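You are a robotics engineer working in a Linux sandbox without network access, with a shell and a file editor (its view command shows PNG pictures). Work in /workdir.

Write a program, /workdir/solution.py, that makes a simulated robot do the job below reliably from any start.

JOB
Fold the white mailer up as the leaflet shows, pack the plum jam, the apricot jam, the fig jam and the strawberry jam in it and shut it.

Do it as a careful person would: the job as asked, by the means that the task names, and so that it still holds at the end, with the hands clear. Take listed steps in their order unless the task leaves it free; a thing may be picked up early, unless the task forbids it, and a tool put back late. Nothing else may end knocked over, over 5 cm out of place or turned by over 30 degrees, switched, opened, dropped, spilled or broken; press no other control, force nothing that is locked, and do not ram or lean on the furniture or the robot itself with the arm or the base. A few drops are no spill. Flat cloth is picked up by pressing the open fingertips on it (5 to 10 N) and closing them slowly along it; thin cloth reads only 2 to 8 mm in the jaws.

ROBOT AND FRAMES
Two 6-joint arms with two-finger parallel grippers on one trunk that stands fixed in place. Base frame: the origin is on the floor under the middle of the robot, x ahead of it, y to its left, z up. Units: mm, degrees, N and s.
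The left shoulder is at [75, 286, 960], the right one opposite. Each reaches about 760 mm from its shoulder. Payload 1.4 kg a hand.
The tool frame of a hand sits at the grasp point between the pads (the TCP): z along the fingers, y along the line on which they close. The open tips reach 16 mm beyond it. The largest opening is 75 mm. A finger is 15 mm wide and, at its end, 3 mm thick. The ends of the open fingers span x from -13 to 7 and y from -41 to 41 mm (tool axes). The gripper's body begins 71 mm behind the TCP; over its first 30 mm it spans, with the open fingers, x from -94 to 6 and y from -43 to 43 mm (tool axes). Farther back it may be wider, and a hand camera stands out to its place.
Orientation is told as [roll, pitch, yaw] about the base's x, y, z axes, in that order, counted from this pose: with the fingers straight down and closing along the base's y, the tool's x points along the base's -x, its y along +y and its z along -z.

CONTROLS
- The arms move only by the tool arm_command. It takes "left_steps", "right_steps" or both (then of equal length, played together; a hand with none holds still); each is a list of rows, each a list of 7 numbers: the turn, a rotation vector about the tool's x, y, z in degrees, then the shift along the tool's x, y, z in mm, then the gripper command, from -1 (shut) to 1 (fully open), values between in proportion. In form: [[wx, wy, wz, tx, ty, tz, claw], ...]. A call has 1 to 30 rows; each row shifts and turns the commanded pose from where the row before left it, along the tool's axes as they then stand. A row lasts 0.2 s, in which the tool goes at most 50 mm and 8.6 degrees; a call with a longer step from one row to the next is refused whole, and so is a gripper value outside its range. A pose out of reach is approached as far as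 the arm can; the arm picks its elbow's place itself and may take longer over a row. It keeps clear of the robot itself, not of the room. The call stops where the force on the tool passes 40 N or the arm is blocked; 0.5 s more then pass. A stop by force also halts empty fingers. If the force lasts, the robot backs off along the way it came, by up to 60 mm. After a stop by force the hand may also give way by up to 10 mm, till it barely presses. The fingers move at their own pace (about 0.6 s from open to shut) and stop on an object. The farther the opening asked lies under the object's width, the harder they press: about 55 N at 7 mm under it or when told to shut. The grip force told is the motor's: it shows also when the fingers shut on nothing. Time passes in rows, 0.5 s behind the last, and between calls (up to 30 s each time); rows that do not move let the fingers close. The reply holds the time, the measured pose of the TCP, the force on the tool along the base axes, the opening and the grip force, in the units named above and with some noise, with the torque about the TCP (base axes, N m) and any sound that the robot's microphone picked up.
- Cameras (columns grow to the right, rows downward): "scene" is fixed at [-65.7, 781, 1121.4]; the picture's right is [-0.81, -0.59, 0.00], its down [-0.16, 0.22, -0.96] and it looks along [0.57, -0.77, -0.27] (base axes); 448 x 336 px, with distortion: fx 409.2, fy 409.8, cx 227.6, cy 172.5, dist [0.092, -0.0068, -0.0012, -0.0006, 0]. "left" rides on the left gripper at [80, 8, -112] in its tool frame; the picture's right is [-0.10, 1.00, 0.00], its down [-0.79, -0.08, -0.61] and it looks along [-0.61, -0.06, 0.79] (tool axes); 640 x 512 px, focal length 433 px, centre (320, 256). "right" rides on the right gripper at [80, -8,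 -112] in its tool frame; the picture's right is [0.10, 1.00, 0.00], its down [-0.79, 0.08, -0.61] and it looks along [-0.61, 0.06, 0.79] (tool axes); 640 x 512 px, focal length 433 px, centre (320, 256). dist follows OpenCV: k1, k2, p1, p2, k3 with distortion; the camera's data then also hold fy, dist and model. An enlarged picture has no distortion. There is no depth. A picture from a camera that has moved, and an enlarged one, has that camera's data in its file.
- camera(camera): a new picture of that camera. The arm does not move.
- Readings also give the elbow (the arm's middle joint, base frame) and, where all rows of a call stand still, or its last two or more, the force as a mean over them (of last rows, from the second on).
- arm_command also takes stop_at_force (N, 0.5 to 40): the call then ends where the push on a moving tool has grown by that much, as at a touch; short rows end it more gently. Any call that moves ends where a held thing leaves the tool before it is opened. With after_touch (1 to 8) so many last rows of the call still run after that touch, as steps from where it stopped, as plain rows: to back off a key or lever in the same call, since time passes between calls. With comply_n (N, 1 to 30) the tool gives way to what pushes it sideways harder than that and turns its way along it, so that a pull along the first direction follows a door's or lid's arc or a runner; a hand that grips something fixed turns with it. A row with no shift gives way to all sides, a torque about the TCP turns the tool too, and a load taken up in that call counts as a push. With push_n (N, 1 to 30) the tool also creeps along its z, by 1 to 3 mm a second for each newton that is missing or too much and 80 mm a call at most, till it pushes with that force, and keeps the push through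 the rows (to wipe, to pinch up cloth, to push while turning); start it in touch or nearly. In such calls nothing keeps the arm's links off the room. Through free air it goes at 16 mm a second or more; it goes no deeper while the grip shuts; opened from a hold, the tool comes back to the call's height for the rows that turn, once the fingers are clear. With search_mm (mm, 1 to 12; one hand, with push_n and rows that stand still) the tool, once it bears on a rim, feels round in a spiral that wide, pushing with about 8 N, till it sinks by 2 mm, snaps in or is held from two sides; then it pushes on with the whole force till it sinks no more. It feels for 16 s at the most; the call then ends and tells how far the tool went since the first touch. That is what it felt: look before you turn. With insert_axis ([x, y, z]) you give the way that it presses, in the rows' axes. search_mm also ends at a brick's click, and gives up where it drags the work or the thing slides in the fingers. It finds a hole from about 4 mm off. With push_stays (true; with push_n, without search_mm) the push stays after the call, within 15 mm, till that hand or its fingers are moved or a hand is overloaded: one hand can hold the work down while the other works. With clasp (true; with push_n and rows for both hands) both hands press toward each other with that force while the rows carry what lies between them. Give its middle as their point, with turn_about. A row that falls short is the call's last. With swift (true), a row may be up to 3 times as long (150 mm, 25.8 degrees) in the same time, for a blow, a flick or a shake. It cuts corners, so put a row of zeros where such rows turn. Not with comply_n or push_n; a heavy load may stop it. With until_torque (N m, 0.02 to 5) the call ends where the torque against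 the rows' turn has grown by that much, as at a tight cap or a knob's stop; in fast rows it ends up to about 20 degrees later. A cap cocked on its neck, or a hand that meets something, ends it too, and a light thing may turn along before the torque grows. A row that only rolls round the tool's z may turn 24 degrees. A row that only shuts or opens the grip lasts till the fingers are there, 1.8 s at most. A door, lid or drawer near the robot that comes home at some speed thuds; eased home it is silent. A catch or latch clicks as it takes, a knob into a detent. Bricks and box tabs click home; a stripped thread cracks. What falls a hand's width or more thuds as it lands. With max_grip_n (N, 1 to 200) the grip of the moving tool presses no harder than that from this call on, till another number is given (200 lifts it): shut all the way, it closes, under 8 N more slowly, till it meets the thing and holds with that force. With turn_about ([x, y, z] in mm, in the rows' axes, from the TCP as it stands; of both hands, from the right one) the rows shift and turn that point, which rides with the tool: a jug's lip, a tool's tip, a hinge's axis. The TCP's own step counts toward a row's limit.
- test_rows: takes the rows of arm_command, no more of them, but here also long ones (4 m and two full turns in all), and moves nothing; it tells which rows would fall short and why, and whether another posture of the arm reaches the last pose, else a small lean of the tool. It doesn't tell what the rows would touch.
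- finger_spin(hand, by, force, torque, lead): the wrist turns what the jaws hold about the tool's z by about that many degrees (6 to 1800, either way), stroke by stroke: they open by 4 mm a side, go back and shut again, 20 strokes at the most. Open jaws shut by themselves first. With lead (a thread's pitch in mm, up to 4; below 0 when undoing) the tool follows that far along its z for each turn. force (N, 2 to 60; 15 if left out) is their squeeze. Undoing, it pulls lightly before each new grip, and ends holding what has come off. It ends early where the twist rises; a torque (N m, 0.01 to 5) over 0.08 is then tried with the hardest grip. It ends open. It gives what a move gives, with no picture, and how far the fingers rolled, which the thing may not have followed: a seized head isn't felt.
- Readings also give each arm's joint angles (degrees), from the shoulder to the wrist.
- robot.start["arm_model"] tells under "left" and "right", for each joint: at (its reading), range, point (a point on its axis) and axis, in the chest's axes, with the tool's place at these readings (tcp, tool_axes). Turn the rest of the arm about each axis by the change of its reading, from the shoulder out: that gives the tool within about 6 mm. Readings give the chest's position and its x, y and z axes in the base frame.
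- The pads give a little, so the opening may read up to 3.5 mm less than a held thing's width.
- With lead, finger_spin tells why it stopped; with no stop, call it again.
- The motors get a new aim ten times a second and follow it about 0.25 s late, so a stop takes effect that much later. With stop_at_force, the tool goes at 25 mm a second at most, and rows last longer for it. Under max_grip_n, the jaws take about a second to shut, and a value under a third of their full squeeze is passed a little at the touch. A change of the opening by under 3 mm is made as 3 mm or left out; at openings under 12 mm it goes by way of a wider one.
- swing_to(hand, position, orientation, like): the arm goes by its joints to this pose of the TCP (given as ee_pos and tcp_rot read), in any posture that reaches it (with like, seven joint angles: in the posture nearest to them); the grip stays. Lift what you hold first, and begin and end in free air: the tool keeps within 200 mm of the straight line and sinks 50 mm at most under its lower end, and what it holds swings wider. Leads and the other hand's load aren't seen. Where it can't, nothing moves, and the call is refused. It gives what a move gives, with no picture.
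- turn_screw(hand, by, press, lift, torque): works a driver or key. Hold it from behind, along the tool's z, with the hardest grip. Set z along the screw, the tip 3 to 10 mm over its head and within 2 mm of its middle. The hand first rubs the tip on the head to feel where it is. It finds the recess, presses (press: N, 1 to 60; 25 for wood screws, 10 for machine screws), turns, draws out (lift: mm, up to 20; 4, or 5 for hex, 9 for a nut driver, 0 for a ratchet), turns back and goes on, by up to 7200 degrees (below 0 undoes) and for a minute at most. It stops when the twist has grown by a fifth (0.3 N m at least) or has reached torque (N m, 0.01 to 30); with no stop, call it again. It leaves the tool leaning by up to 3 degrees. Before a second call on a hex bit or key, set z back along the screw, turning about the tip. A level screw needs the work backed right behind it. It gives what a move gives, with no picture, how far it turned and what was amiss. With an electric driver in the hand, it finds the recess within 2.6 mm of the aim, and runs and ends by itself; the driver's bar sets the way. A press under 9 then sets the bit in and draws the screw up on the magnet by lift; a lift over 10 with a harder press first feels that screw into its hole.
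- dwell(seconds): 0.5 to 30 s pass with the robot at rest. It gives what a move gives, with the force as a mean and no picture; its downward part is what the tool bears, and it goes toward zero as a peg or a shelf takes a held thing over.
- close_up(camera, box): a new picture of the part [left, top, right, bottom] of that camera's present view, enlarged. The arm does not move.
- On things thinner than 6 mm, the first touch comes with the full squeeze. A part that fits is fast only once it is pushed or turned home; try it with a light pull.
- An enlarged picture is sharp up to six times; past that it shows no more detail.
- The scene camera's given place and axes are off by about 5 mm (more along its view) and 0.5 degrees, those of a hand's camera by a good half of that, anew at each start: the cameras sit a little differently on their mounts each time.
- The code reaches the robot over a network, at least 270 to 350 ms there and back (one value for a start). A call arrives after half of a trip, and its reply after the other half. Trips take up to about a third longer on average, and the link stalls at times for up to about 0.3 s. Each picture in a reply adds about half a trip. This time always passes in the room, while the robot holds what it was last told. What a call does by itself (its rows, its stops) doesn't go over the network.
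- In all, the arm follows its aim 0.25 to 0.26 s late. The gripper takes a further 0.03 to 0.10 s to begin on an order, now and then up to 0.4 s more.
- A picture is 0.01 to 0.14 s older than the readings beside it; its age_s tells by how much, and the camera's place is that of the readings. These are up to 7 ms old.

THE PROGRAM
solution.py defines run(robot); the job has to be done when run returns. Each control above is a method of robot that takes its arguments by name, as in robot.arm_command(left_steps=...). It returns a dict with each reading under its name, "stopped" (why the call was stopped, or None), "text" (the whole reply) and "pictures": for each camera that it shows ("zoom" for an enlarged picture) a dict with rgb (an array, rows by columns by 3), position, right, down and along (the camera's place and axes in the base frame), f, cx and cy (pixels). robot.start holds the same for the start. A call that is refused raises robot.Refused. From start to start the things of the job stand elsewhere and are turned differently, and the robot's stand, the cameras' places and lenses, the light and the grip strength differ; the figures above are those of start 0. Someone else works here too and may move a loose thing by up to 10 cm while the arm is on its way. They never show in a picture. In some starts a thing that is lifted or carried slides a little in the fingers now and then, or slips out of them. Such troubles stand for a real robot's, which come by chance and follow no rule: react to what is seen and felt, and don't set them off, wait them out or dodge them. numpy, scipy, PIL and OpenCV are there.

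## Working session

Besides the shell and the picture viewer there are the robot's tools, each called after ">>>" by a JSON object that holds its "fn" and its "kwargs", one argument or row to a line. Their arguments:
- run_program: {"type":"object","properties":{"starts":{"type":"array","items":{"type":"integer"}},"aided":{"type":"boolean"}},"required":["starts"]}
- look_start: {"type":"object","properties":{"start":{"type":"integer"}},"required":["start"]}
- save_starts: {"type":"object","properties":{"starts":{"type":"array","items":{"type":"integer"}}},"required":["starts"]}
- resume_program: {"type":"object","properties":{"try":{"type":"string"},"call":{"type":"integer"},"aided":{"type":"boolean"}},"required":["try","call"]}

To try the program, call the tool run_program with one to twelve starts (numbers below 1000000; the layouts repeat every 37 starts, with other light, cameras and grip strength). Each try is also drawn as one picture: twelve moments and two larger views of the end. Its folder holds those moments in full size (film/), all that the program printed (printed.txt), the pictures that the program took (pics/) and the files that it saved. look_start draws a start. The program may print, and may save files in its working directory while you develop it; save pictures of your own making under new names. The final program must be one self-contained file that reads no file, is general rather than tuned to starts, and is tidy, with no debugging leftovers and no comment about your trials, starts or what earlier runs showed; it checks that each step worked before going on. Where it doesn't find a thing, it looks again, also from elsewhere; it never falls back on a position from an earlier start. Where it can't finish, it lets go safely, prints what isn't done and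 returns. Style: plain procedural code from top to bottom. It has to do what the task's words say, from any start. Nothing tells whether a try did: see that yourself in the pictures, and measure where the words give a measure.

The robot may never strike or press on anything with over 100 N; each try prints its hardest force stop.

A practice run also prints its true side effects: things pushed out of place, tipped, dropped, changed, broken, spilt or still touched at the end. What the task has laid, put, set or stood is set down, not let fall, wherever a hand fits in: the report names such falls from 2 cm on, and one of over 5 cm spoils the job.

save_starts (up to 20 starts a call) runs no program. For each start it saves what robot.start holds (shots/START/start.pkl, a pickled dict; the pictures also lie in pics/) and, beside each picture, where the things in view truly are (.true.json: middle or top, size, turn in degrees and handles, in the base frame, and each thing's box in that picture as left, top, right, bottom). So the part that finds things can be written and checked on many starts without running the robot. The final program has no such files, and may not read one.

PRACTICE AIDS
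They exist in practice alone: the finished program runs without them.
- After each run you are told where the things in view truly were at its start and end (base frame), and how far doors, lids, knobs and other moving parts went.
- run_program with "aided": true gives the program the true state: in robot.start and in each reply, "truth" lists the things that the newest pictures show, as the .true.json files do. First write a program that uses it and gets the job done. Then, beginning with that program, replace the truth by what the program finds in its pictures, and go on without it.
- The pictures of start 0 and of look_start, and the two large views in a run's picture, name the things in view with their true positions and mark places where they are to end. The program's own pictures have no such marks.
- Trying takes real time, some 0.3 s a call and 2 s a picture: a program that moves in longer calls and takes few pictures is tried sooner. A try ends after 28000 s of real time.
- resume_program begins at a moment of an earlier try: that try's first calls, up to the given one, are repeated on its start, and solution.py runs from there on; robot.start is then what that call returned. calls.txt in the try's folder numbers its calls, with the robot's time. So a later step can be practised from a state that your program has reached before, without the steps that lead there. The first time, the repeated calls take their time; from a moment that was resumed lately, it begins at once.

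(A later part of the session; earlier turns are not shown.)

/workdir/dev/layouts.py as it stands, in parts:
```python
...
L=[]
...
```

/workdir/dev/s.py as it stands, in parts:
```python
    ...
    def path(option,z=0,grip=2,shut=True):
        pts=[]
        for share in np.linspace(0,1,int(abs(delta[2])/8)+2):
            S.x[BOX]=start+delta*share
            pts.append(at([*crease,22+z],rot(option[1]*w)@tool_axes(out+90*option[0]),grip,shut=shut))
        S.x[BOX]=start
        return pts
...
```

```bash
cd /workdir && cat src/g_fold.py
```

```text
# ---------------------------------------------------------------- creasing flaps that lie flat
# A crease keeps about 0.6 of what it is bent beyond 14 degrees, so a flap has to go far past upright to stay upright.

def plan_jaws(hand, name, keys):
    """Plans a stroke in which one fingertip pins the card inside a crease while the jaws tilt about it."""
    crease, out, _ = FLAPS[name]
    way = heading(out)

    def point(option, inside, tilt, grip, z=0, press=0, shut=False, share=1):
        flip, slant = option
        aside = {'tuck': -30 * flip, 'front': -30}.get(name, 0)
        pivot = np.array([crease[0], crease[1] + aside, CARD + z + 4 * abs(sin(slant))]) - inside * way
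        axes = rot(tilt * heading(out - 90)) @ rot(slant * way) @ tool_axes(out + 90 * flip)
        result = at(pivot, axes, grip, flip, [0, 0, -press], shut)
        result.off[1] *= share
        return result

    options = [(abs(slant) / 6, (flip, slant)) for flip in (1, -1) for slant in range(-35, 36, 5)]
    return easiest(hand, point, options, lambda P: [P(*key) for key in keys])


def plan_lift(hand, name):
    depth, tilt = FLAPS[name][2], 46 if name[0] == 'inner' else 54
    plan = plan_jaws(hand, name, [(65 - depth, -6, 75, 0, 16), (7, -6, 75, 70), (7, tilt, depth), (7, tilt, 75, 8)])
    plan.tilt = tilt
    return plan


def lift_flap(plan, name, attempt):
    """Hooks the free edge of a flat flap with one fingertip and swings it up, so that it keeps standing off the table."""
    hand, J, depth = plan.hand, plan.point, FLAPS[name][2]
    bias, press = ((-2.6, 16), (-4, 16), (-3.2, 20), (-5, 18), (-1.5, 16))[attempt % 5]
    wide, inside, near = 65 - depth, 7, depth + 5

    def hooked(angle, force):
        return J(inside, bias + angle, np.hypot(span - (depth - 1) * (1 - cos(angle)), (depth - 1) * sin(angle)), 0, force, True)

    approach(hand, lambda: J(wide, -6, 75, 70))
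    doubt(FOLD[name], 25)
    move(hand, [J(wide, -6, 75, 20), J(wide, -6, 75, 5), J(wide, -6, 75, 3.5, 4, share=-1)] + [J(inside, -6, near, 3, 4, share=-1)] * 2
         + [J(inside, bias, near, -1, press, share=0.4)] * 2, 12, 0, 9)
    span, tilt = gap(hand), bias + 14
    move(hand, [hooked(angle, press) for angle in (0, 0, 0.7, 1.5, 2.2, 3, 4, 6, 9, 14)], 10)
    if gap(hand) > depth - 5 and squeeze(hand) > 3:
        inside, span, tilt = inside + gap(hand) - span, gap(hand), plan.tilt
        move(hand, [hooked(angle, 20) for angle in np.linspace(16, tilt - bias, 8)], 10, 2, 12)
    span = gap(hand)
    move(hand, [J(inside, tilt, span, 3), J(inside, tilt, min(span + 14, 75), 4), J(inside, tilt, 75, 8), J(inside - 4, tilt / 2, 75, 30),
                J(inside - 4, 0, 75, 70)], 10, 2, 200)
    check(hand, {name: 0.45 * tilt * (span > depth - 12)})


def plan_fold(hand, name, angle):
    depth = FLAPS[name][2]
    inside = 69 - depth * cos(angle)
    return plan_jaws(hand, name, [(inside, -1, 75, 0, 18), (inside, -1, 75, depth * sin(angle) + 45), (inside, 54, 50), (inside, 54, 8)])


def fold_flap(plan, name):
    """Gets a fingertip behind a flap that stands off the table and shuts the jaws over it."""
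    hand, J, depth, start = plan.hand, plan.point, FLAPS[name][2], fold(name)
    inside, height = 69 - depth * cos(start), depth * sin(start)
    approach(hand, lambda: J(inside, -1, 75, height + 45))
    doubt(FOLD[name], 35)
    arc = []
    for angle in np.arange(start + 2, 170, 4):
        edge = np.array([inside + depth * cos(angle), depth * sin(angle)])
        reach = np.sqrt(max(edge @ edge - height ** 2, 100))
        tilt = np.degrees(np.arctan2(edge[1], edge[0]) - np.arctan2(height, reach))
        if tilt > 54:
            break
        arc.append(J(inside, tilt, min(reach - 4, 75), 0, 20))
    move(hand, [J(inside, -1, 75, 15), J(inside, -1, 75, -2), J(inside, 1, 75, 0, 18)] + [J(inside, 1, 66, 0, 18)] * 2 + arc, 12, 0, 10)
    move(hand, [J(inside, 54, grip, 0, 17) for grip in np.linspace(reach - 6, 7, 12)], 10, 3, 200)
    move(hand, [J(inside, 54, 30, 0, 10), J(inside, 39, 60, 0, 4), J(inside, 20, 75, 4), J(inside, 0, 75, 85)], 10, 2)
    check(hand, {name: 77})


def plan_press(hand, name):
    depth = FLAPS[name][2]
    inside = min(depth + 6, 68 - depth * cos(fold(name)))
    plan = plan_jaws(hand, name, [(inside, 0, 75, 0, 16), (inside, 0, 75, depth + 30), (inside, 25, inside), (inside, 34, 36)])
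    plan.inside = inside
    return plan


def press_flap(plan, name):
    """Presses a standing flap down nearly flat on its panel, after which it stays upright."""
    hand, J, depth, inside = plan.hand, plan.point, FLAPS[name][2], plan.inside
    approach(hand, lambda: J(inside, 0, 75, depth + 30))
    doubt(FOLD[name], 25)
    move(hand, [J(inside, 0, 75, 15), J(inside, 0, 75, -2), J(inside, 3, 75, 0, 16)], 12)
    arc = [J(inside, 12, inside + 8, 0, 18), J(inside, 25, inside + 2, 0, 20)]
    for angle in np.linspace(125, 168, 9):
        radius = np.interp(angle, [125, 170], [0.6 * inside, depth - 11])
        du, dz = inside + radius * cos(angle) + 2 * sin(angle), radius * sin(angle) - 2 * cos(angle) - 1.4
        arc.append(J(inside, np.degrees(np.arctan2(dz, du)), np.hypot(du, dz) - 1, 0, 24, share=angle <= 140))
    move(hand, arc, 10, 4)
    move(hand, [J(inside, 30, 35, 0, 14), J(inside, 25, inside, 0, 6), J(inside, 8, 75, 2), J(inside - 5, 0, 75, depth + 35)], 14, 2)
    check(hand, {name: 92})


def raise_flap(name, least, usual):
    """Works on a flap till it stays at this angle or more."""
    def stroke(attempt):
        if fold(name) < 13:
            lift_flap(placed_for(usual, lambda: plan_lift('left', name)), name, attempt)
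        elif fold(name) < 60 or name not in WINGS:
            fold_flap(placed_for(usual, lambda: plan_fold('left', name, fold(name))), name)
        else:
            press_flap(placed_for(usual, lambda: plan_press('left', name)), name)

    until(lambda: fold(name) >= least, stroke, 'a flap of the blank could not be raised', 10)


def crease_flaps():
    """Creases what cannot be backed up later: the lid's wings and tuck, and the inner walls."""
    for name in WINGS:
        raise_flap(name, 84, (365, 195, 12))
    for name in (('inner', 1), ('inner', -1)):
        raise_flap(name, 13, (385, 200, 8))
    raise_flap('tuck', 68, (360, 185, 62))


# ---------------------------------------------------------------- the front and the back wall

def plan_hold(hand, options, grip, press, worker):
    """Plans how a hand presses the floor down with its fingertips, clear of the working hand."""
    def point(option, z=0, force=0):
        return at([*option[0], CARD + z], tool_axes(*option[1:]), grip, 0, [0, 0, -force])

    plan = easiest(hand, point, options, lambda P: [P(0, press), P(100)], worker)
    plan.press = press
    return plan


def hold_down(plan):
    hand, P = plan.hand, plan.point
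    approach(hand, lambda: P(100))
    move(hand, [P(12), P(-2), P(0, plan.press)], 15)
    S.holding[hand] = S.aim[hand]


def with_holder(plan, holder):
    plan.holder, plan.score = holder, min(plan.score, holder.score + 3)
    return plan


def let_go(hand):
    """Lifts the holding hand straight up."""
    point = S.holding.pop(hand)
    move(hand, [shifted(point, 4 * UP), shifted(point, 100 * UP)], 15)


def plan_front_wall():
    def point(option, angle, force=0, up=0):
        place = [-57.5 - 48 * cos(angle) - 2 * sin(angle), -25, 1.4 + 48 * sin(angle) - 1.4 * cos(angle) + up]
        return at(place, tool_axes(*option), 0, 0, [force * sin(angle), 0, force * cos(angle)])

    options = [(abs(lean - 25) / 4 + toward / 10, (yaw, toward, lean)) for yaw in (90, 0, -90) for toward in (0, 15, 30, 45) for lean in (15, 25, 35)]
    plan = easiest('right', point, options, lambda P: [P(50, up=60), P(50), P(110), P(165)])
    azimuth = outward('left', world([60, 50, 0])) - S.x[BOX[2]]
    options = [(lean / 8 + abs(yaw) / 30 + abs(toward) / 30 + cost, (spot, azimuth + yaw, azimuth + toward, lean))
               for cost, spot in ((0, (42, 55)), (1, (85, 50))) for yaw in range(-90, 91, 30) for toward in range(-60, 61, 30) for lean in (10, 20, 30, 40)]
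    return with_holder(plan, plan_hold('left', options, 0, 20, plan.bulk))


def raise_front_wall(_):
    """Presses the front wall far inward, so that it stays upright; that bends its ears back."""
    plan = placed_for((390, 160, 22), plan_front_wall)
    P = plan.point
    hold_down(plan.holder)
    approach('right', lambda: P(50, up=60))
    doubt(FOLD['front'], 25)
    for s in (1, -1):
        expect(FOLD['front ear', s], -40, 15)
    move('right', [P(50), P(75, 1), P(100, 3), P(120, 4), P(135, 5)], 12)
    for angle, force in ((145, 6), (153, 8), (160, 10), (163, 13), (163, 16)):
        move('right', [P(angle, force)], 6, 4)
    move('right', [P(163, 16)] * 6 + [P(150, 3), P(120), P(90), P(60), P(60, up=60)], 12, 2)
    let_go('left')
    check('right', {'front': 95})


# How the back wall is swung over by the left wing: its angle, the lid's slope, and the push along u and z.
BACK_SWING = [(0, 0, 0, 0), (10, 10, 0, 1), (20, 20, 0, 1), (30, 26, -1, 1), (45, 33, -3, 1), (60, 35, -5, 0), (75, 35, -7, -2),
              (90, 33, -8, -4), (105, 32, -9, -6), (120, 32, -8, -8), (135, 32, -6, -10), (148, 34, -4, -12), (160, 36, -2, -15),
              (166, 38, -1, -18)]


def wing_point(option, s, angles, out=28, grip=2, shut=False, force=(0, 0, 0)):
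    """A way point with the jaws astride a wing, the fingertips so far out from its crease."""
    flip, slant = option
    return on(('wing', s), angles, [182, s * (76.7 + out), 0], rot(slant * UP) @ tool_axes(flip, -90 * s, 90), grip, force, shut)


def plan_back_wall():
    def point(option, back, slope, wing=45, **more):
        return wing_point(option, 1, {'back': back, 'lid': slope - back, ('wing', 1): wing}, **more)

    start = (fold('back'), fold('back') + fold('lid'), fold(('wing', 1)))
    plan = easiest('left', point, [(abs(slant - 10) / 2, (0, slant)) for slant in (10, 5, 15, 20)], lambda P: [P(*start, out=100, grip=40), P(*start)],
                   further=lambda P: [P(back, slope) for back, slope, *_ in BACK_SWING[1::3]] + [P(86, 11, 72, out=95, grip=44)])
    options = [((lean - 30) / 4, ((-23, -5), 0, 0, lean)) for lean in (30, 34, 38, 42)]
    return with_holder(plan, plan_hold('right', options, 70, 22, plan.bulk))


def raise_back_wall(_):
    """Holds the lid by its left wing and drives the back wall far inward with it, so that the wall stays upright."""
    plan = placed_for((390, 160, 22), plan_back_wall)
    G, wing = plan.point, ('wing', 1)
    hold_down(plan.holder)
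    holder = S.holding['right']
    start = (fold('back'), fold('back') + fold('lid'), fold(wing))
    approach('left', lambda: G(*start, out=100, grip=40))
    move('left', [G(*start, grip=40)], 15)
    move('left', [G(*start, shut=True)], 10, 3, 200)
    if gap('left') < 1.2:
        raise Upset('the jaws missed the wing')
    doubt([FOLD['back'], FOLD['lid'], FOLD[wing]], 35)
    for s in (1, -1):
        expect(FOLD['back ear', s], -38, 15)
    stages = [stage for stage in BACK_SWING if stage[0] >= start[0]]
    for part in (stages[:-8], stages[-8:-4], stages[-4:-1], stages[-1:] * 8):
        if part:
            braced = aim((holder.p, holder.R), holder.grip, holder.force - part[-1][2] * heading(S.x[BOX[2]]))
            drive({'left': [G(back, slope, shut=True, force=(du, 0, dz)) for back, slope, du, dz in part], 'right': [braced]}, 12)
    back_up = [G(back, slope, shut=True) for back, slope in ((150, 36), (135, 36), (120, 32), (100, 22))] + [G(86, 11, 68, shut=True)]
    drive({'left': back_up, 'right': [holder]}, 12)
    move('left', [G(86, 11, 72, grip=44)] * 2 + [G(86, 11, 76, out=95, grip=44)], 12, 2)
    let_go('right')
    for name, angle in (('back', 84), ('lid', -74), (wing, 69)):
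        expect(FOLD[name], angle, 8)
    survey('left', ['back', 'lid'])


# ---------------------------------------------------------------- the sides

def plan_ear(hand, wall):
    """Plans how one fingertip sweeps an ear in round the wall's end and the jaws pinch it to the wall."""
    s, k, name = SIDE[hand], 1 if wall == 'back' else -1, (wall + ' ear', SIDE[hand])

    def point(option, du, dv, grip, low=0, force=(0, 0), up=0):
        flip, yaw, roll, lean = option
        z = 33 - 21 * low
        axes = rot([0, 12 * k * low, 0]) @ tool_axes(90 * s * flip + yaw, -90 * s + yaw, lean - (16 if flip > 0 else 2) * low) @ rot(roll * UP)
        place = [k * (57.5 + z * cos(fold(wall)) / sin(fold(wall)) + du), s * (84.8 + dv), z + up]
        return at(place, axes, grip, k * s * flip, [k * force[0], s * force[1], 0])

    behind = max(52 * sin(-fold(name)), 0) + 14
    options = [(abs(yaw) / 4 + abs(roll) / 4 + abs(lean - 44) / 3, (flip, yaw, roll, lean))
               for flip in (1, -1) for yaw in range(-15, 16, 5) for roll in (-10, -5, 0, 5, 10) for lean in (36, 40, 44, 48)]
    plan = easiest(hand, point, options, lambda P: [P(behind, 55, 15, 1, up=20), P(behind, 26, 15, 1), P(-20, 28, 40, 1), P(-33, 2, 54),
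                                                    P(-26, -22, 44), P(-9, -22, 10), P(-30, 60, 54, up=60)])
    plan.name = name
    return plan


def fold_ear(plan):
    hand, P = plan.hand, plan.point

    def swept(angle, grip, force=0.0, low=0.0, radius=33):
        return P(3 * cos(angle) - radius * sin(angle), radius * cos(angle) + 2 * sin(angle), grip, low, (-force * cos(angle), -force * sin(angle)))

    approach(hand, lambda: P(-30, 60, 54, up=70))
    behind = max(52 * sin(-fold(plan.name)), 0) + 14
    doubt(FOLD[plan.name], 40)
    move(hand, [P(behind, 60, 15, 1, up=70), P(behind, 55, 15, 1, up=20), P(behind, 26, 15, 1)], 15)
    move(hand, [P(8, 32, 20, 1, (-3, 0))] + [swept(angle, grip, 3, 1, 35) for angle, grip in ((15, 28), (30, 36), (45, 44))], 10)
    move(hand, [swept(angle, grip, 3 + angle / 40, low) for angle, grip, low in ((60, 50, 0.6), (75, 54, 0.25), (90, 54, 0))], 10)
    move(hand, [swept(angle, grip, 3 + angle / 30) for angle, grip in ((105, 51), (120, 45), (133, 38))], 8)
    move(hand, [P(-20, -22, 25, 0, (0, -5)), P(-14, -22, 17, 0, (0, -3)), P(-9, -22, 11, 0, (0, -2))], 6, 3)
    move(hand, [P(-22, -22, 36), swept(120, 50), swept(90, 54), swept(65, 54, radius=36), P(-30, 60, 54, up=20), P(-30, 60, 54, up=70)], 10, 2)
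    check(hand, {plan.name: 92})


def wall_point(s, slant, v, z, grip, lean=0, force=(0, 0), u=36, finger=-1):
    """A way point at a side wall with the jaws across it, told for the fingertip nearer the middle; the hand comes from the front."""
    return at([u, s * v, z], rot([-s * lean, 0, 0]) @ tool_axes(0, 0, slant), grip, finger * s, [0, s * force[0], force[1]])


def palm_point(s, z, grip, u=36, press=0):
    """The jaws astride the rolled side wall, so slanted that the palm between them bears on its top."""
    point = wall_point(s, 50, 89 - grip, z, grip, 0, (0, -press), u)
    point.off = np.array([6, 0, -66.0])
    return point


def plan_roll(hand):
    s = SIDE[hand]
    keys = [(230, 5, 0, 15), (195, 25, 0, 30), (150, 80, 0, 45), (92, 100, 0, 45), (56, 80, 50, 40), (52, 52, 42, 18), (77, 24, 14),
            (170, 110, 60, 30)]
    return easiest(hand, partial(wall_point, s), [(abs(slant - 25) / 5, slant) for slant in range(10, 41, 5)],
                   lambda P: [P(*key) for key in keys], further=lambda P: [palm_point(s, 18, 10, press=25), palm_point(s, 90, 36, 0)])


def roll_over(plan):
    """Swings the outer wall up and rolls the inner wall over the ears, till the jaws are astride both."""
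    hand, P, outer = plan.hand, plan.point, ('outer', SIDE[plan.hand])
    approach(hand, lambda: P(170, 110, 60, 30))
    start = fold(outer)
    doubt([FOLD[name, SIDE[hand]] for name in ('outer', 'top', 'inner')], 35)
    if start < 20:
        move(hand, [P(230, 50, 0, 15), P(230, 12, 0, 15), P(230, 5, 0, 15)], 15, 2)
        move(hand, [P(212, 5, 0, 20), P(206, 6, 0, 22)], 8)
        arc = [P(88.2 + radius * cos(angle), radius * sin(angle), 0, lean, (-sin(angle), cos(angle))) for angle, radius, lean in (
            (8, 114, 26), (14, 110, 32), (22, 104, 38), (30, 100, 45), (45, 100, 45), (60, 100, 45), (75, 100, 45), (88, 100, 45))]
        move(hand, arc[:3], 8)
        move(hand, arc[3:] + [P(70, 90, 40, 45, (-2, -1))], 10, 0)
    else:
        move(hand, [P(175, 60, 75, 48, finger=1), P(160, 30, 75, 48, finger=1)], 15)
        move(hand, [P(90.2 + 45 * cos(angle), 45 * sin(angle) - 2, 75, 48, finger=1) for angle in np.linspace(max(start - 12, 25), 88, 6)], 10)
    move(hand, [P(*key) for key in ((56, 80, 50, 40, (-2, -2)), (50, 68, 48, 30, (-2, -3)), (52, 52, 42, 18, (-2, -3)),
                                    (60, 38, 33, 10, (-2, -2)), (70, 30, 21, 5, (-2, -1)))], 8)
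    move(hand, [P(75, 24, 16), P(77, 24, 14)], 4, 2)


def latch(hand):
    """Pinches the rolled wall and presses on its top till the tabs click into the floor."""
    W, S.clicked = partial(palm_point, SIDE[hand]), False
    for u in (35, 30, 38, 27, 33):
        move(hand, [W(26, 14, u)], 6, 2)
        set_jaws(hand, 9.5, rows=6)
        if squeeze(hand) > 12:
            set_jaws(hand, 14)
            set_jaws(hand, 10.5, rows=6)
        try:
            for press, wiggle in ((4, 0), (10, 0), (16, -3), (21, 3), (25, -3), (28, 3), (30, -3), (30, 3)):
                move(hand, [W(19, S.aim[hand].grip, u + wiggle, press)], 5, 2)
                if S.clicked or felt(hand) > 32:
                    break
        except Upset:
            pass
        set_jaws(hand, 14)
        if S.clicked:
            break
    move(hand, [W(22, 14, u), W(24, 20, 30), W(26, 30, 30), W(45, 36, 20), W(90, 36, 0)], 10)


def plan_wall_grip(hand, worker):
    """Plans how a hand holds the mailer by the finished side wall, tilted a little to keep the other side down."""
    def point(slant, back, grip, shut=False):
        result = wall_point(SIDE[hand], slant, 85, 26 + back * cos(slant), grip, -1.5, (0, -4 * shut), 25 - back * sin(slant), 0)
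        result.shut = shut
        return result

    return easiest(hand, point, [(abs(slant - 42) / 5, slant) for slant in range(22, 51, 4)], lambda P: [P(90, 36)], worker, lambda P: [P(0, 10)])


def grip_wall(plan):
    hand, P = plan.hand, plan.point
    approach(hand, lambda: P(90, 36))
    move(hand, [P(0, 36)], 12)
    move(hand, [P(0, 9, True)], 12, 5, 25)
    if not 5 < gap(hand) < 14:
        raise Upset('the jaws missed the side wall')
    S.holding[hand] = S.aim[hand]


def plan_side(hand):
    plans = [plan_roll(hand)]
    for wall in ('back', 'front'):
        if plans[-1].score <= -15:
            return plans[-1]
        plans.append(plan_ear(hand, wall))
    plan = SimpleNamespace(score=min(plan.score for plan in plans), bulk=np.vstack([plan.bulk for plan in plans]))
    if hand == 'left':
        return with_holder(plan, plan_wall_grip('right', plan.bulk))
    options = [(abs(lean - 25) / 8 + abs(yaw) / 10, ((0, v), flip + yaw, yaw - 90, lean))
               for v in (62, 50) for flip in (90, -90) for yaw in (0, -15, 15, -30, 30) for lean in (5, 15, 25, 35, 42)]
    return with_holder(plan, plan_hold('left', options, 50, 22, plan.bulk))


def close_side(hand, _):
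    """Folds the two ears of the hand's own side in and locks the side wall over them, while the other hand holds the mailer."""
    s, other = SIDE[hand], OTHER[hand]
    holder = placed_for((390, 150, 10) if s > 0 else (390, 195, 0), lambda: plan_side(hand), 30).holder
    (grip_wall if s > 0 else hold_down)(holder)
    for _ in range(5):
        walls = [wall for wall in ('front', 'back') if fold((wall + ' ear', s)) < 84]
        if not walls or fold(('outer', s)) > 20:
            break
        fold_ear(plan_ear(hand, walls[0]))
    else:
        raise Upset('an ear does not stay in')
    roll_over(plan_roll(hand))
    latch(hand)
    for name, sprung in (('top', 37), ('inner', 75)):
        expect(FOLD[name, s], 90 if S.clicked else sprung, 2)
    for name in ('front', 'back', ('front ear', s), ('back ear', s)) if S.clicked else ():
        expect(FOLD[name], 90, 0.5)
    expect(FOLD['outer', s], 90 if S.clicked else 45, 25)
    park(hand)
    if s > 0:
        S.holding.pop(other)
        move(other, [holder.point(0, 36)] * 3 + [holder.point(90, 36)], 12, 1, 200)
    else:
        let_go(other)
    check(other, {('outer', s): fold(('outer', s))})
    if fold(('outer', s)) > 82:
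        for name in ('front', 'back', *((part, s) for part in ('front ear', 'back ear', 'outer', 'top', 'inner'))):
            expect(FOLD[name], 90, 0)
            S.locked.add(name)


def fold_up():
    crease_flaps()
    raise_flap('front', 64, (360, 185, 62))
    until(lambda: fold('front') > 81, raise_front_wall, 'the front wall does not stay up')
    until(lambda: fold('back') > 74, raise_back_wall, 'the back wall does not stay up')
    for hand in ('right', 'left'):
        until(lambda: ('outer', SIDE[hand]) in S.locked, partial(close_side, hand), f'the {hand} side wall is not locked')
```

```bash
cd /workdir && cat src/h_pack.py dev/h.py dev/mk.sh dev/ov.py dev/g.sh dev/views.py dev/dry.py; ls; ls runs 2>/dev/null | tail -30
```

```text
# ---------------------------------------------------------------- packing

SEATS = [(29, 32), (29, -32), (-22, 32), (-22, -32)]


def jar_point(place, R, grip, shut=False, press=0):
    """A way point with the pads round a jar whose lid is at this place."""
    return aim((np.asarray(place) - 15 * UP - R @ [-3, 0, 8], R), grip, [0, 0, -press], shut=shut)


def seat_point(slant, seat, z, grip=44, shut=True, press=0):
    """The jar over its seat in the mailer; on its way down it keeps off the back wall."""
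    u = seat[0] - 12 * (seat[0] > 0 and z > 15)
    return jar_point(world([u, seat[1], CARD + 46 + z]), box_frame(S.x)[1] @ tool_axes(0, 0, slant), grip, shut, press)


def plan_packing():
    seats = easiest('right', seat_point, [(abs(slant - 22) / 4, slant) for slant in range(14, 35, 4)],
                    lambda P: [P(seat, z) for seat in SEATS for z in (0, 80)])
    return SimpleNamespace(score=min(seats.score, plan_lid().score + 5))


def plan_jar(jar, seat):
    def point(option, z, grip, shut=False, press=0):
        azimuth = outward('right', jar) + option[1]
        return jar_point([*jar, JAR_TOP + z], tool_axes(azimuth, azimuth, option[0]), grip, shut, press)

    options = [(abs(slant - 22) / 4 + abs(yaw) / 15, (slant, yaw)) for slant in range(14, 47, 4) for yaw in (0, -20, 20, -40, 40)]
    return easiest('right', point, options, lambda P: [P(0, 62), P(80, 62)], further=lambda P: [seat_point(P.args[0][0], seat, z) for z in (0, 80)])


def holds_jar():
    return 38 < gap('right') < 50


def set_down(point):
    """Lowers the jar by point(height) till something bears it, and opens the jaws."""
    move('right', [point(14)], 12, 2)
    free = S.reading['right_contact_force'][2]
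    for z in (10, 7, 4, 1, -1.5, -4, -6.5):
        move('right', [point(z)], 4, 2)
        if S.reading['right_contact_force'][2] > free + 7:
            break
    S.carrying = False
    move('right', [point(z + 1, 54, False)], 15, 2, 200)
    move('right', [point(14, 54, False), point(75, 54, False)], 15, 2)


def pack_jar(_):
    """Takes the farthest jar and stands it on the next free seat, the back row first."""
    if len(S.jars) + S.packed < 4:
        find_jars(4 - S.packed)
    S.jars.sort(key=lambda jar: np.linalg.norm(jar - [60, -300]))
    jar, seat = S.jars.pop().copy(), SEATS[S.packed]
    plan = plan_jar(jar, seat)
    P, over_seat = plan.point, partial(seat_point, plan.option[0], seat)
    park('left')
    go('right', P(60, 75), rest=2)
    lids = lids_in(look('right'), jar, 20, 0.75, 0.22)
    if not lids:
        raise Upset('the jar is no longer there')
    jar[:] = lids[0]
    move('right', [P(45, 62), P(0, 62)], 15, 1, 200)
    move('right', [P(0, 44, True)], 15, 3, 35)
    if not holds_jar():
        raise Upset('the jaws missed the jar')
    S.carrying = True
    try:
        move('right', [P(80, 44, True)], 15, 0)
        approach('right', lambda: over_seat(80))
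        if not holds_jar():
            raise Upset('the jar has slipped out')
        move('right', [over_seat(70), over_seat(16)], 12, 0)
        set_down(over_seat)
    except Upset:
        if S.carrying and holds_jar():
            move('right', [shifted(S.aim['right'], UP * max(P(80, 44).p[2] - S.aim['right'].p[2], 0))], 15)
            go('right', P(80, 44, True))
            set_down(lambda z, grip=44, shut=True: P(z, grip, shut))
        raise
    finally:
        S.carrying = False
    if not lids_in(look('right'), world([*seat, 0]), 18, least=0.3):
        raise Upset('the jar does not stand on its seat')
    S.packed += 1


def pack():
    until(lambda: S.ready, lambda _: setattr(S, 'ready', placed_for((400, 100, 52), plan_packing, 105)), 'the mailer cannot be brought within reach')
    until(lambda: S.packed == 4, pack_jar, 'not all the jars are in the mailer', 10)


# ---------------------------------------------------------------- shutting

def square_wing(s, _):
    """Bends a wing that has come to lean outward back to upright, so that it will go inside the side wall."""
    name = ('wing', s)
    start = fold(name)
    peak = start + 16 + (91 - start) / 0.6

    def point(option, angle, **more):
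        return wing_point(option, s, {name: angle}, **more)

    options = [(abs(slant) / 6, (flip, slant)) for flip in (0, 180) for slant in range(-36, 37, 6)]
    plan = max((easiest(hand, point, options, lambda P: [P(start, out=90, grip=40), P(start), P(peak), P(90, out=90, grip=40)]) for hand in SIDE),
               key=lambda plan: plan.score)
    hand, P = plan.hand, plan.point
    approach(hand, lambda: P(start, out=90, grip=40))
    move(hand, [P(start, grip=40)], 15)
    move(hand, [P(start, shut=True)], 10, 3, 200)
    doubt(FOLD[name], 25)
    move(hand, [P(angle, shut=True) for angle in [*np.linspace(start, peak, 6), peak, peak, (peak + 90) / 2, 90]], 10)
    move(hand, [P(90, grip=40)] * 2 + [P(90, out=90, grip=40)], 12, 2)
    check(hand, {name: 90})


def lid_point(option, angle, radius, tilt, force=0, out=0, ahead=0, tuck=None):
    """A way point with one fingertip on the lid, which stands at this angle to the level; 180 is shut.

    With tuck, the other fingertip is on the tuck flap and holds it at that angle.
    """
    flip, slant, v = option

    def along(direction):
        return np.array([cos(direction), 0, sin(direction)])

    hinge, grip = np.array([57.5, v, 64.5]), 75
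    tip = hinge + radius * along(angle) + (1.4 + out) * along(angle - 90) + ahead * along(270 - tilt)
    if tuck is not None:
        span = hinge + 110.5 * along(angle) + 29 * along(tuck) + 1.4 * along(tuck - 90) - tip
        tilt, grip = np.degrees(np.arctan2(span[2], -span[0])), np.linalg.norm(span)
    return at(tip, rot([0, tilt, 0]) @ rot([slant, 0, 0]) @ tool_axes(90 * flip), grip, -flip, force * along(angle + 90))


def plan_lid():
    start = 90 + fold('lid')
    options = [(abs(slant) / 5 + abs(v) / 20, (flip, slant, v)) for flip in (1, -1) for slant in range(-40, 41, 8) for v in (-20, 0, 20)]
    return easiest('left', lid_point, options, lambda P: [P(start, 122, 40, ahead=-60), P(start, 122, 40, ahead=24), P(180, 95, -8, out=70)],
                   further=lambda P: [P(50, 112, 40, ahead=24), P(90, 80, 25), P(125, 72, 5), P(152, 72, 0, tuck=266), P(180, 95, -8)])


def check_lid():
    """Sees how far the lid is shut. That takes two views, as a lid that is shut shows few edges of its own."""
    angles = np.arange(-80.0, 92, 3)
    scores = []
    for view in views_of('left', world([0, 0, 40]), SURVEY):
        expect(FOLD['lid'], 88, 40)
        if see(view):
            scores.append([support(np.where(np.arange(len(S.x)) == FOLD['lid'], angle, S.x), view) for angle in angles])
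        if len(scores) == 2:
            return expect(FOLD['lid'], angles[np.argmax(np.sum(scores, axis=0))], 3)
    expect(FOLD['lid'], 30, 50)
    raise Upset('the lid cannot be made out')


def shut_lid(_):
    """Hooks the lid, swings it over, guides the tuck flap in behind the front wall and presses the lid home."""
    P, start = plan_lid().point, 90 + fold('lid')
    if start < 50:
        approach('left', lambda: P(start, 122, 40, ahead=-60))
        move('left', [P(start, 124, 40, ahead=24), P(start, 112, 40, ahead=24)], 15)
        move('left', [P(angle, 112, 40, 1.5, ahead=24) for angle in np.linspace(start, 50, 5)], 12)
    else:
        approach('left', lambda: P(start, 80, np.interp(start, [60, 90, 132], [38, 25, -4]), out=12, ahead=-80))
    doubt(FOLD['lid'], 50)
    stages = ((60, 88, 38), (75, 86, 32), (90, 82, 25), (105, 78, 16), (120, 74, 6), (132, 72, -4))
    move('left', [P(*stage, 2) for stage in stages[:-1] if stage[0] > start - 15] + [P(*stages[-1], 2)], 11)
    move('left', [P(136, 72, 0, 2, tuck=255), P(142, 72, 0, 2, tuck=262)], 6, 3)
    move('left', [P(150, 72, 0, 2, tuck=266), P(158, 72, 0, 2, tuck=267)], 6, 2)
    move('left', [P(160, 74, -15, 3), P(168, 85, -10, 4), P(175, 92, -8, 6)], 8, 2)
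    move('left', [P(181, 95, -8, 12)], 8, 3)
    move('left', [P(180, 95, -8, out=10), P(180, 95, -8, out=70)], 10, 4)
    check_lid()


def shut():
    for name in [*WINGS, 'tuck']:
        doubt(FOLD[name], 8)
    until(lambda: max(map(spread, WINGS)) < 5, lambda _: survey('left', WINGS), 'the lid cannot be made out')
    for s in (1, -1):
        until(lambda: fold(('wing', s)) > 84, partial(square_wing, s), 'a wing of the lid leans outward')
    until(lambda: fold('lid') > 86, shut_lid, 'the lid does not stay shut')


# ---------------------------------------------------------------- the job

def begin(robot):
    S.robot, S.reading = robot, robot.start
    begin_estimate()
    S.joints, S.way = {hand: read_joints(hand) for hand in SIDE}, {hand: np.zeros(6) for hand in SIDE}
    S.aim = {hand: aim(true_pose(hand), 75) for hand in SIDE}
    S.command, S.reckoned, S.holding, S.locked = {}, {}, {}, set()
    S.edge, S.far, S.tray, S.jars = 140, 2000, None, []
    S.packed, S.carrying, S.clicked, S.ready = 0, False, False, False
    for hand in SIDE:
        forget_aim(hand)


def look_round():
    """Finds the blank, the table's edge and the jars, and learns the errors of the arms on the way."""
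    park('right')
    find_blank()
    calibrate('left')
    S.edge = find_table_edge()
    S.far = max(card_points(S.x)[:, 0].max() + 25, S.edge + 445)
    calibrate('right')
    find_jars(4)
    S.tray = tray_under(S.jars)


def run(robot):
    begin(robot)
    steps = [(look_round, 'finding the things'), (fold_up, 'folding the mailer up'), (pack, 'packing the jars'), (shut, 'shutting the lid')]
    try:
        while steps:
            steps[0][0]()
            steps.pop(0)
    except (Upset, Unfinished, robot.Refused) as trouble:
        print(f'Stopped because {trouble}. Not done: ' + ', '.join(what for _, what in steps) + '.')
    clear_hands()


# ---- dev harness
import pickle, time, traceback
np.set_printoptions(precision=1,suppress=True,linewidth=220)
LOG=open('log.txt','w')
D=SimpleNamespace(n=0,T={},fresh=set(),verbose=True)
def say(*a): print(*a,file=LOG,flush=True)
SHORT={'front wall':'front','back wall':'back','lid':'lid','tuck flap':'tuck'}
for _n,_s in (('left',1),('right',-1)):
    for _a,_b in (('outer wall','outer'),('wall top','top'),('inner wall','inner'),('front ear','front ear'),('back ear','back ear'),('lid wing','wing')): SHORT[f'{_n} {_a}']=(_b,_s)
LONG={v:'white mailer '+k for k,v in SHORT.items()}
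def nm(k): return k if isinstance(k,str) else ''.join(w[0] for w in k[0].split())+'.LR'[k[1]]
def tfolds(): return {SHORT[n[13:]]:t['now'] for n,t in D.T.items() if 'now' in t and n[13:] in SHORT}
def tbox():
    m=D.T.get('white mailer')
    return None if m is None else np.array([*m['centre'][:2],m['yaw']+90])
def tstate():
    m=D.T.get('white mailer')
    if m is None: return ''
    return ' '.join(f'{nm(k)}={v:.0f}' for k,v in tfolds().items() if abs(v)>1.5 and LONG[k] in D.fresh and k not in getattr(S,'locked',()))+f" B{tbox()}"+(f" tilt{m['tilt']} z{m['centre'][2]}" if m['tilt'] else '')
def local(p):
    o,A=box_frame(S.x); return (p-o)@A
class Spy:
    def __init__(s,r): s.r=r; s.Refused=getattr(r,'Refused',Exception); s.start=r.start; s.eat(r.start)
    def eat(s,r):
        if 'truth' in r: D.fresh={t['name'] for t in r['truth']}
        for t in r.get('truth',[]): D.T[t['name']]=t
    def __getattr__(s,k):
        def f(**a):
            try: r=getattr(s.r,k)(**a)
            except s.Refused as e: say('   !! refused',k,str(e)[:200]); raise
            D.n+=1; s.eat(r)
            for l in r['text'].split('\n'):
                if k=='arm_command' and l.strip() and not l.startswith(('left_','right_','chest','clock')) and 'joints allow' not in l and 'stops so far' not in l and ('held thing' not in l or S.carrying): say('   !!',D.n,l[:150],*([r['left_contact_force'],r['right_contact_force']] if 'limit' in l else []))
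            return r
        return f
def st(tag='',*hands):
    o=[]
    for h in hands:
        p,R=true_pose(h); A=box_frame(S.x)[1]
        o+=[h[0],local(p+TIP*R[:,2]).round(),'F',(np.array(S.reading[h+'_contact_force'])@A).round(),'g',gap(h),round(squeeze(h))]
    say('  .',D.n,tag,*o,tstate())
def snap(size=110,at=(0,0,50)):
    print('snap',file=open('snaps.txt','a')); p=D.scene
    d=world(at)-p['position']; u=p['cx']+p['f']*(d@p['right'])/(d@p['along']); v=p['cy']+p['f']*(d@p['down'])/(d@p['along'])
    h=size*p['f']/(d@p['along'])
    S.robot.close_up(camera='scene',box=[int(max(0,u-h*4/3)),int(max(0,v-h)),int(min(448,u+h*4/3)),int(min(336,v+h))])
def checkpoint(name):
    pickle.dump(({k:v for k,v in vars(S).items() if k not in('robot','ready')},vars(D)),open(f'cp_{name}.pkl','wb'))
def resume(robot,tr,name):
    a,b=pickle.load(open(f'/workdir/runs/{tr}/cp_{name}.pkl','rb'))
    S.ready=False; vars(S).update(a); vars(D).update(b); S.robot=Spy(robot)
def _wrap(name,before=None,after=None):
    f=globals()[name]
    def g(*a,**k):
        if before: before(*a,**k)
        r=f(*a,**k)
        if after: after(r,*a,**k)
        return r
    globals()[name]=g
def _desc(a):
    if isinstance(a,SimpleNamespace): return f"{a.hand[0]} {a.score:.0f} {np.round(a.option,0).tolist() if not any(isinstance(o,tuple) for o in np.atleast_1d(np.array(a.option,object))) else [o if isinstance(o,tuple) else round(o) for o in a.option]}"
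    return nm(a) if isinstance(a,tuple) and isinstance(a[0],str) else str(a)
def _title(n):
    def f(*a,**k):
        if not S.holding and not S.carrying: checkpoint(D.n)
        say(f"== {D.n} t{S.reading.get('clock',0):.0f}",n,*map(_desc,a),S.x[BOX].round())
    return f
for _n in 'slide drag lift_flap fold_flap press_flap hold_down grip_wall raise_front_wall raise_back_wall fold_ear roll_over latch close_side pack_jar square_wing shut_lid recover find_jars fold_up pack shut'.split(): _wrap(_n,_title(_n))
def _looked(v,hand):
    if v is not None: pickle.dump((dict(vars(v),tones=None,clear=None),S.x,S.P,tbox(),tfolds(),D.T),open(f'v{D.n:03d}.pkl','wb'))
_wrap('look',None,_looked)
_wrap('fit_view',None,lambda r,*a,**k: D.shares.append(round(float(r),2)))
def _bf0(v,*a): D.shares=[]; D.l0=local(true_pose(v.hand)[0]); D.unsure=[n for n in CREASES if spread(n)>3]
def _bf1(r,v,*a):
    T=tfolds(); say('  fit',D.n,v.hand[0],D.shares,'' if r else 'FAILED','moved',(local(true_pose(v.hand)[0])-D.l0).round(),*(['off',(S.x[BOX]-tbox()).round()] if tbox() is not None else []),
        *[f"{nm(n)}={fold(n):.0f}~{spread(n):.0f}/{T.get(n,np.nan):.0f}{'' if LONG[n] in D.fresh else '?'}"+('WRONG' if LONG[n] in D.fresh and spread(n)<5 and abs(T[n]-fold(n))>6 else '') for n in CREASES if n in D.unsure or (LONG[n] in D.fresh and abs(T.get(n,0)-fold(n))>6 and n not in S.locked)])
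_wrap('best_fit',_bf0,_bf1)
_wrap('drive',None,lambda r,ways,*a,**k: st('',*[h for h in ways if S.aim[h].p[2]<TABLE+130 or S.carrying]) if any(S.aim[h].p[2]<TABLE+130 for h in ways) or S.carrying else None)
_wrap('set_jaws',None,lambda r,h,*a,**k: st('jaws',h))
_wrap('lids_in',None,lambda r,*a,**k: say('  lids',D.n,*[l.round() for l in r],'best %.2f'%lid_scores(a[0],a[1],a[2],1.5)[0].max(),'true',*[np.array(t['centre']) for n,t in D.T.items() if n.endswith(' jam') and 'goal' not in n and n in D.fresh]))
_wrap('find_table_edge',None,lambda r,*a: say('  edge',r))
_wrap('check_lid',None,lambda r: say('  lid seen at',fold('lid'),tstate()))
def _ups(s,*a): Exception.__init__(s,*a); say('   !! UPSET',D.n,*a,'in',[f.name for f in traceback.extract_stack()[-8:-1] if f.name not in('g','<lambda>')])
Upset.__init__=_ups
Unfinished.__init__=lambda s,*a:(Exception.__init__(s,*a),say('   !! UNFINISHED',D.n,*a))[0]
_run=run
def run(robot):
    D.scene={k:v for k,v in robot.start['pictures']['scene'].items() if k!='rgb'}
    try: _run(Spy(robot))
    except Exception: say('   !! ERROR',traceback.format_exc()); raise
    say('== end',D.n,S.reading.get('clock'),tstate())
#!/bin/bash
cd /workdir; cat src/[a-y]_*.py dev/h.py "$@" > solution.py; python3 -m py_compile solution.py
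"""overview of the runs of one batch: strokes in short, with what went wrong"""
import sys,re,glob
AB=dict(lift_flap='L',fold_flap='F',press_flap='P',drag='>',slide='s>',hold_down='h',grip_wall='g',raise_front_wall='FW',raise_back_wall='BW',fold_ear='e',roll_over='R',latch='T',close_side='|S',pack_jar='J',square_wing='Q',shut_lid='LID',recover='REC',find_jars='fj')
for d in sorted(glob.glob(f'/workdir/runs/{sys.argv[1]}_start*'),key=lambda d:int(d.split('start')[1])):
    if len(sys.argv)>2 and d.split('start')[1] not in sys.argv[2:]: continue
    o=[]; last=0
    for l in open(d+'/log.txt'):
        w=l.split()
        if l.startswith('== end'): o.append('END '+' '.join(x for x in w[4:] if x.startswith(('lid','tuck'))))
        elif l.startswith('=='):
            n=w[3]; last=int(w[1])
            if n in AB and n not in('hold_down','grip_wall'): o.append(AB[n]+(re.search(r'\] (\w+)',l)[1][:2] if n.endswith('flap') else ''))
        elif 'click' in l: o[-1]+=f'{int(w[1])-last}'
        elif 'UPSET' in l or 'UNFIN' in l: o.append('['+w[2]+' '+' '.join(w[3:]).split(' in [')[0][4:30]+']')
        elif '!!' in l: o.append('{'+' '.join(w[1:])[:110].replace('stopped in ','').replace('the commanded pose is now the measured one','').replace('the readings are from after the stop','')+'}')
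    print(d.split('start')[1]+':',' '.join(o)[:900])
#!/bin/bash
# g.sh run_startK from to [width]: log lines between two call numbers
awk -v a=$2 -v b=$3 '{for(i=1;i<=3;i++) if($i ~ /^[0-9]+$/){n=$i;break}} n>=a && n<=b' /workdir/runs/$1/log.txt | sed 's/ true .*//; s/(the readings are from after the stop); the commanded pose is now the measured one//; s/\. \+/ /g' | cut -c1-${4:-150}
"""montage of saved views: views.py cols width overlay files..."""
import sys,pickle,glob,os
exec(''.join(open(f).read() for f in sorted(glob.glob('/workdir/src/[a-y]_*.py'))))
def load(f):
    d,x,P,tb,tf,T=pickle.load(open(f,'rb'))
    S.x,S.P=x,P
    d.setdefault('other',np.zeros((0,4)))
    return prepared(SimpleNamespace(**d)),tb,tf,T
def overlay(v,label=''):
    im=v.rgb[:400].copy(); e=outline(S.x,v)
    if len(e.at):
        c=contrast_along(v,e,np.arange(-2,2.1)).max(1)
        for a,n,k in zip(e.at,e.normal,c): cv2.line(im,tuple(np.int32(a*8+.5)),tuple(np.int32((a+4*n)*8+.5)),(0,160,0) if k>.35 else (255,0,0),2,cv2.LINE_AA,3)
    cv2.putText(im,label,(5,25),0,.8,(0,0,255),2); return im
def sheet(ims,cols,w,out='/workdir/pics/m.png'):
    ims=[cv2.resize(i,(w,int(i.shape[0]*w/i.shape[1])),interpolation=cv2.INTER_AREA) for i in ims]
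    while len(ims)%cols: ims.append(ims[0]*0)
    cv2.imwrite(out,np.vstack([np.hstack(ims[k:k+cols]) for k in range(0,len(ims),cols)])[...,::-1])
if __name__=='__main__':
    ims=[]
    for f in sys.argv[3:]:
        v=load(f)[0]; im=v.rgb[:420].copy(); cv2.putText(im,os.path.basename(f)[:-4]+v.hand[0],(5,25),0,.9,(255,0,0),2); ims.append(im)
    sheet(ims,int(sys.argv[1]),int(sys.argv[2]))
"""dry run on the layouts against a fake robot that goes where it is told"""
import sys,os,time,numpy as np
sys.path.insert(0,'/workdir/dev')
from layouts import L
from scipy.spatial.transform import Rotation as Ro
src=open('/workdir/solution.py').read(); os.chdir('/tmp'); exec(src)
LOG=open('/dev/null','w') if not os.environ.get('V') else sys.stdout
st=checkpoint=lambda *a,**k: None
class Fake:
    Refused=KeyError
    def __init__(s):
        s.start=dict(text='',pictures=dict(scene={}),left_ee_pos=[266,68,984],right_ee_pos=[238,-486,983])
        for h in SIDE: s.start.update({h+'_tcp_rot':[0,0,0],h+'_finger_gap':75,h+'_contact_force':[0,0,0],h+'_ft_torque':[0,0,0],h+'_finger_force':8})
        s.t=0
    def arm_command(s,**k):
        s.t+=1.1+.2*max([len(v) for v in k.values() if isinstance(v,list)]+[0])
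        r=dict(s.start,stopped=None,text='click',clock=s.t)
        for h in SIDE:
            a=S.aim[h]; r[h+'_ee_pos']=a.p; r[h+'_tcp_rot']=Ro.from_matrix(a.R@tool_axes(0)).as_euler('xyz',degrees=True); r[h+'_finger_gap']=a.grip
        return r
    swing_to=arm_command
look=lambda h: None
def see(v):
    for n,k in FOLD.items(): expect(k,fold(n),0)
    return True
lids_in=lambda v,m,*a,**k: [np.array(m[:2],float)]
def look_round():
    l=L[K]; S.x[BOX]=l['box']; c=card_points(S.x)[:,0]; S.edge=EDGE.get(K,c.min()+float(os.environ.get('E',30))); S.far=max(c.max()+25,S.edge+445); S.jars=list(l['jars'].values()); S.tray=tray_under(S.jars)
EDGE={0: 236, 1: 186, 2: 286, 3: 286, 4: 336, 5: 286, 6: 286, 7: 236, 8: 336, 9: 286, 10: 236, 11: 286, 12: 186, 13: 336, 14: 186, 15: 236, 16: 336, 17: 336, 18: 186, 19: 236, 20: 336, 21: 336, 22: 336, 23: 286, 24: 236, 25: 236, 26: 236, 27: 336, 28: 336, 29: 286, 30: 336, 31: 336, 32: 336, 33: 286, 34: 286, 35: 286, 36: 286}
OUT=[]
def note(n):
    def f(*a,**k):
        p=[x for x in a if isinstance(x,SimpleNamespace)]
        if n in('drag','slide'): OUT.append('>'+'s'*(n=='slide')+','.join(f'{v:.0f}' for v in a[0]))
        elif n=='recover': OUT.append('RECOVER')
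        elif p and p[0].score<5: OUT.append(f"{n[:6]}{p[0].hand[0]}{nm(a[1]) if len(a)>1 else ''}:{p[0].score:.0f}")
    return f
check_lid=lambda: None
for n in 'slide drag lift_flap fold_flap press_flap hold_down grip_wall fold_ear roll_over recover'.split(): _wrap(n,note(n))
_wrap('plan_jar',None,lambda r,*a: r.score<5 and OUT.append(f'jar:{r.score:.0f}'))
_wrap('shut_lid',lambda *a: OUT.append(f'lid:{plan_lid().score:.0f}'),lambda *a: expect(FOLD['lid'],90,0))
def _dr(ways,step=30,*a,**k):
    W={h:between(S.aim[h],p,step) for h,p in ways.items()}
    for h,P in W.items():
        o=OTHER[h]
        for i,p in enumerate(P[::2]):
            b=bulks(h,[p]); ob=bulks(o,[W[o][min(2*i,len(W[o])-1)] if o in W else S.aim[o]])
            d=(cdist(b[:,:3],ob[:,:3])-b[:,3:]-ob[:,3]).min(); t=(to_things(b[:,:3])-b[:,3]).min()
            if d<34 or t<-3:
                OUT.append(f"[{[f.name for f in traceback.extract_stack() if f.name not in('g','<lambda>','_dr','move','stroke')][-1]} {h[0]} {'hands' if d<34 else 'thing'}]") if True else 0; break
_wrap('drive',_dr)
for K in map(int,sys.argv[1:] if __name__=='__main__' else []):
    OUT.clear(); t=time.time(); f=Fake(); run(f)
    print(K,f'e{S.edge:.0f} f{S.far:.0f} t{f.t:.0f} cpu{time.time()-t:.0f}',*[o for i,o in enumerate(OUT) if i==0 or o!=OUT[i-1] or o[0]=='>'],flush=True)
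__pycache__
dev
pics
runs
shots
solution.py
src
start0
summ.py
066_start35
067_start35
068_start35
069_start35
070_start35
071_start35
072_start35
073_start35
074_start0
074_start18
074_start21
074_start26
075_start35
076_start35
077_start35
078_start0
078_start2
078_start35
079_start1
079_start12
079_start19
079_start26
079_start44
079_start5
079_start53
079_start58
079_start68
079_start8
079_start83
079_start87
```

```bash
cd /workdir && python3 dev/ov.py 079; nproc; free -g | head -2; cat dev/layouts.py; python3 - <<'E'
import sys
sys.path.insert(0,'dev')
from layouts import L
import numpy as np
for k in sorted(L): print(k, np.round(L[k]['box']), np.round(np.mean(list(L[k]['jars'].values()),axis=0)), end=' | ')
E
```

```text
1: fj LwL FwL LwR LwR > FwR PwR LiL LiR LiR > Ltu Ftu Lfr Lfr Ffr FW BW > |S > > > [232 jaws missed the flap] REC |S > [240 jaws missed the flap] REC |S > > [255 jaws missed the flap] REC |S > > [270 jaws missed the flap] REC [274 right side wall is not loc] END lid=-11
5: fj LwL FwL PwL LwR > FwR PwR LiL > LiR > Ltu Ftu Lfr Lfr Ffr FW BW > {203 row 7 (left hand): the arm was blocked; } [203 arm was stopped] REC BW |S > e e R T10 |S e e R T8 > J J J J Q LID END lid=82 tuck=97
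8: fj LwL s> FwL LwR > FwR PwR LiL LiR > Ltu Ftu Lfr Ffr FW BW > {180 row 5 (left hand): the arm was blocked; } [180 arm was stopped] REC BW |S > e e R T23 |S e e R T54 > J J J J Q LID END lid=91 tuck=88
12: fj LwL FwL PwL LwR > FwR PwR LiL LiR LiR > Ltu Ltu Ftu Lfr Ffr FW > BW |S > e e R T10 |S e e R T > J J J J Q LID [484 lid cannot be made out] REC LID LID LID [541 lid does not stay shut] END lid=37 tuck=62
19: [39 right camera does not show] END 
26: fj s> [64 mailer cannot be made out] REC s> [88 mailer cannot be made out] REC [103 mailer cannot be made out] [119 mailer cannot be made out] LwL [138 mailer cannot be made out] REC [153 mailer cannot be made out] [169 mailer cannot be made out] LwL [178 mailer has been moved] REC s> [201 mailer cannot be made out] REC s> [225 mailer cannot be made out] REC [240 mailer cannot be made out] [256 mailer cannot be made out] LwL [275 mailer cannot be made out] REC s> s> s> s> [345 roke cannot be reached] REC s> [368 mailer cannot be made out] REC [383 mailer cannot be made out] [399 mailer cannot be made out] LwL [418 mailer cannot be made out] REC [433 mailer cannot be made out] [449 mailer cannot be made out] [449 ap of the blank could not ] END 
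44: fj LwL FwL LwR FwR LiL LiR LiR LiR > Ltu Ftu Lfr Lfr Ffr FW BW > {190 row 7 (left hand): the arm was blocked; } [190 arm was stopped] REC BW |S > e e R T14 |S > e e R T {339 row 1 (left hand): the force on the tool passed its limit at 41 N (the readings are from after }27 > J J J J Q LID END lid=90 tuck=90
53: fj s> LwL LwL LwL LwL LwL LwL FwL LwR > FwR LiL LiR > Ltu Ftu Lfr Ffr FW BW > |S > e e R T9 |S e e R T7 > J J J J Q LID LID END lid=90 tuck=90
58: fj s> [65 mailer cannot be made out] REC [80 mailer cannot be made out] [96 mailer cannot be made out] LwL [115 mailer cannot be made out] REC [130 mailer cannot be made out] [146 mailer cannot be made out] LwL [165 mailer cannot be made out] REC [180 mailer cannot be made out] s> {192 heard: thud} [206 mailer cannot be made out] REC [221 mailer cannot be made out] [237 mailer cannot be made out] LwL [256 mailer cannot be made out] REC [271 mailer cannot be made out] [287 mailer cannot be made out] LwL [306 mailer cannot be made out] REC [321 mailer cannot be made out] [337 mailer cannot be made out] LwL [356 mailer cannot be made out] REC [371 mailer cannot be made out] [387 mailer cannot be made out] LwL [406 mailer cannot be made out] REC [421 mailer cannot be made out] [437 mailer cannot be made out] LwL [456 mailer cannot be made out] REC [471 mailer cannot be made out] [487 mailer 
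68: fj LwL FwL PwL LwR > FwR LiL LiR > Ltu Ftu Lfr Ffr FW BW > |S > e e R T10 |S e e R T8 > J J J J Q LID END lid=91 tuck=88
83: fj s> LwL FwL PwL {77 row 12 (left hand): the force on the tool passed its limit at 46 N (the readings are from after } [77 arm was stopped] REC PwL LwR > FwR PwR LiL LiR > Ltu Ftu Lfr Ffr FW BW > {206 row 7 (left hand): the arm was blocked; } [206 arm was stopped] REC BW |S > e e R T14 |S e e R T25 > J J J J Q LID END lid=85 tuck=94
87: fj s> LwL FwL PwL LwR > FwR PwR LiL LiR > Ltu Ftu Lfr Ffr FW BW > |S > e e R T10 |S e e R T20 > J J J J Q LID END lid=90 tuck=90
2
               total        used        free      shared  buff/cache   available
Mem:               3           0           3           0           0           3
import json,glob,numpy as np,pickle
L=[]
for s in range(37):
    T={}
    for f in glob.glob(f'/workdir/shots/{s}/pics/*.true.json'):
        d=json.load(open(f))
        for t in (d if isinstance(d,list) else d.get('things',[])): T[t['name']]=t
    m=T['white mailer']; J={n:np.array(T[n+' jam']['centre'][:2]) for n in ('plum','apricot','fig','strawberry') if n+' jam' in T}
    L.append(dict(box=np.array([*m['centre'][:2],(m['yaw']+270)%360-180]),jars=J,tray=T.get('jam tray')))
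    if __name__=='__main__':
        P=np.array(list(J.values())); print(s,L[-1]['box'],len(J),P.mean(0).round() if len(J) else '', np.round(np.degrees(np.arctan2(*(P[1]-P[0])[::-1]))%90) if len(J)>1 else '')Traceback (most recent call last):
  File "<stdin>", line 5, in <module>
TypeError: '<' not supported between instances of 'dict' and 'dict'
```

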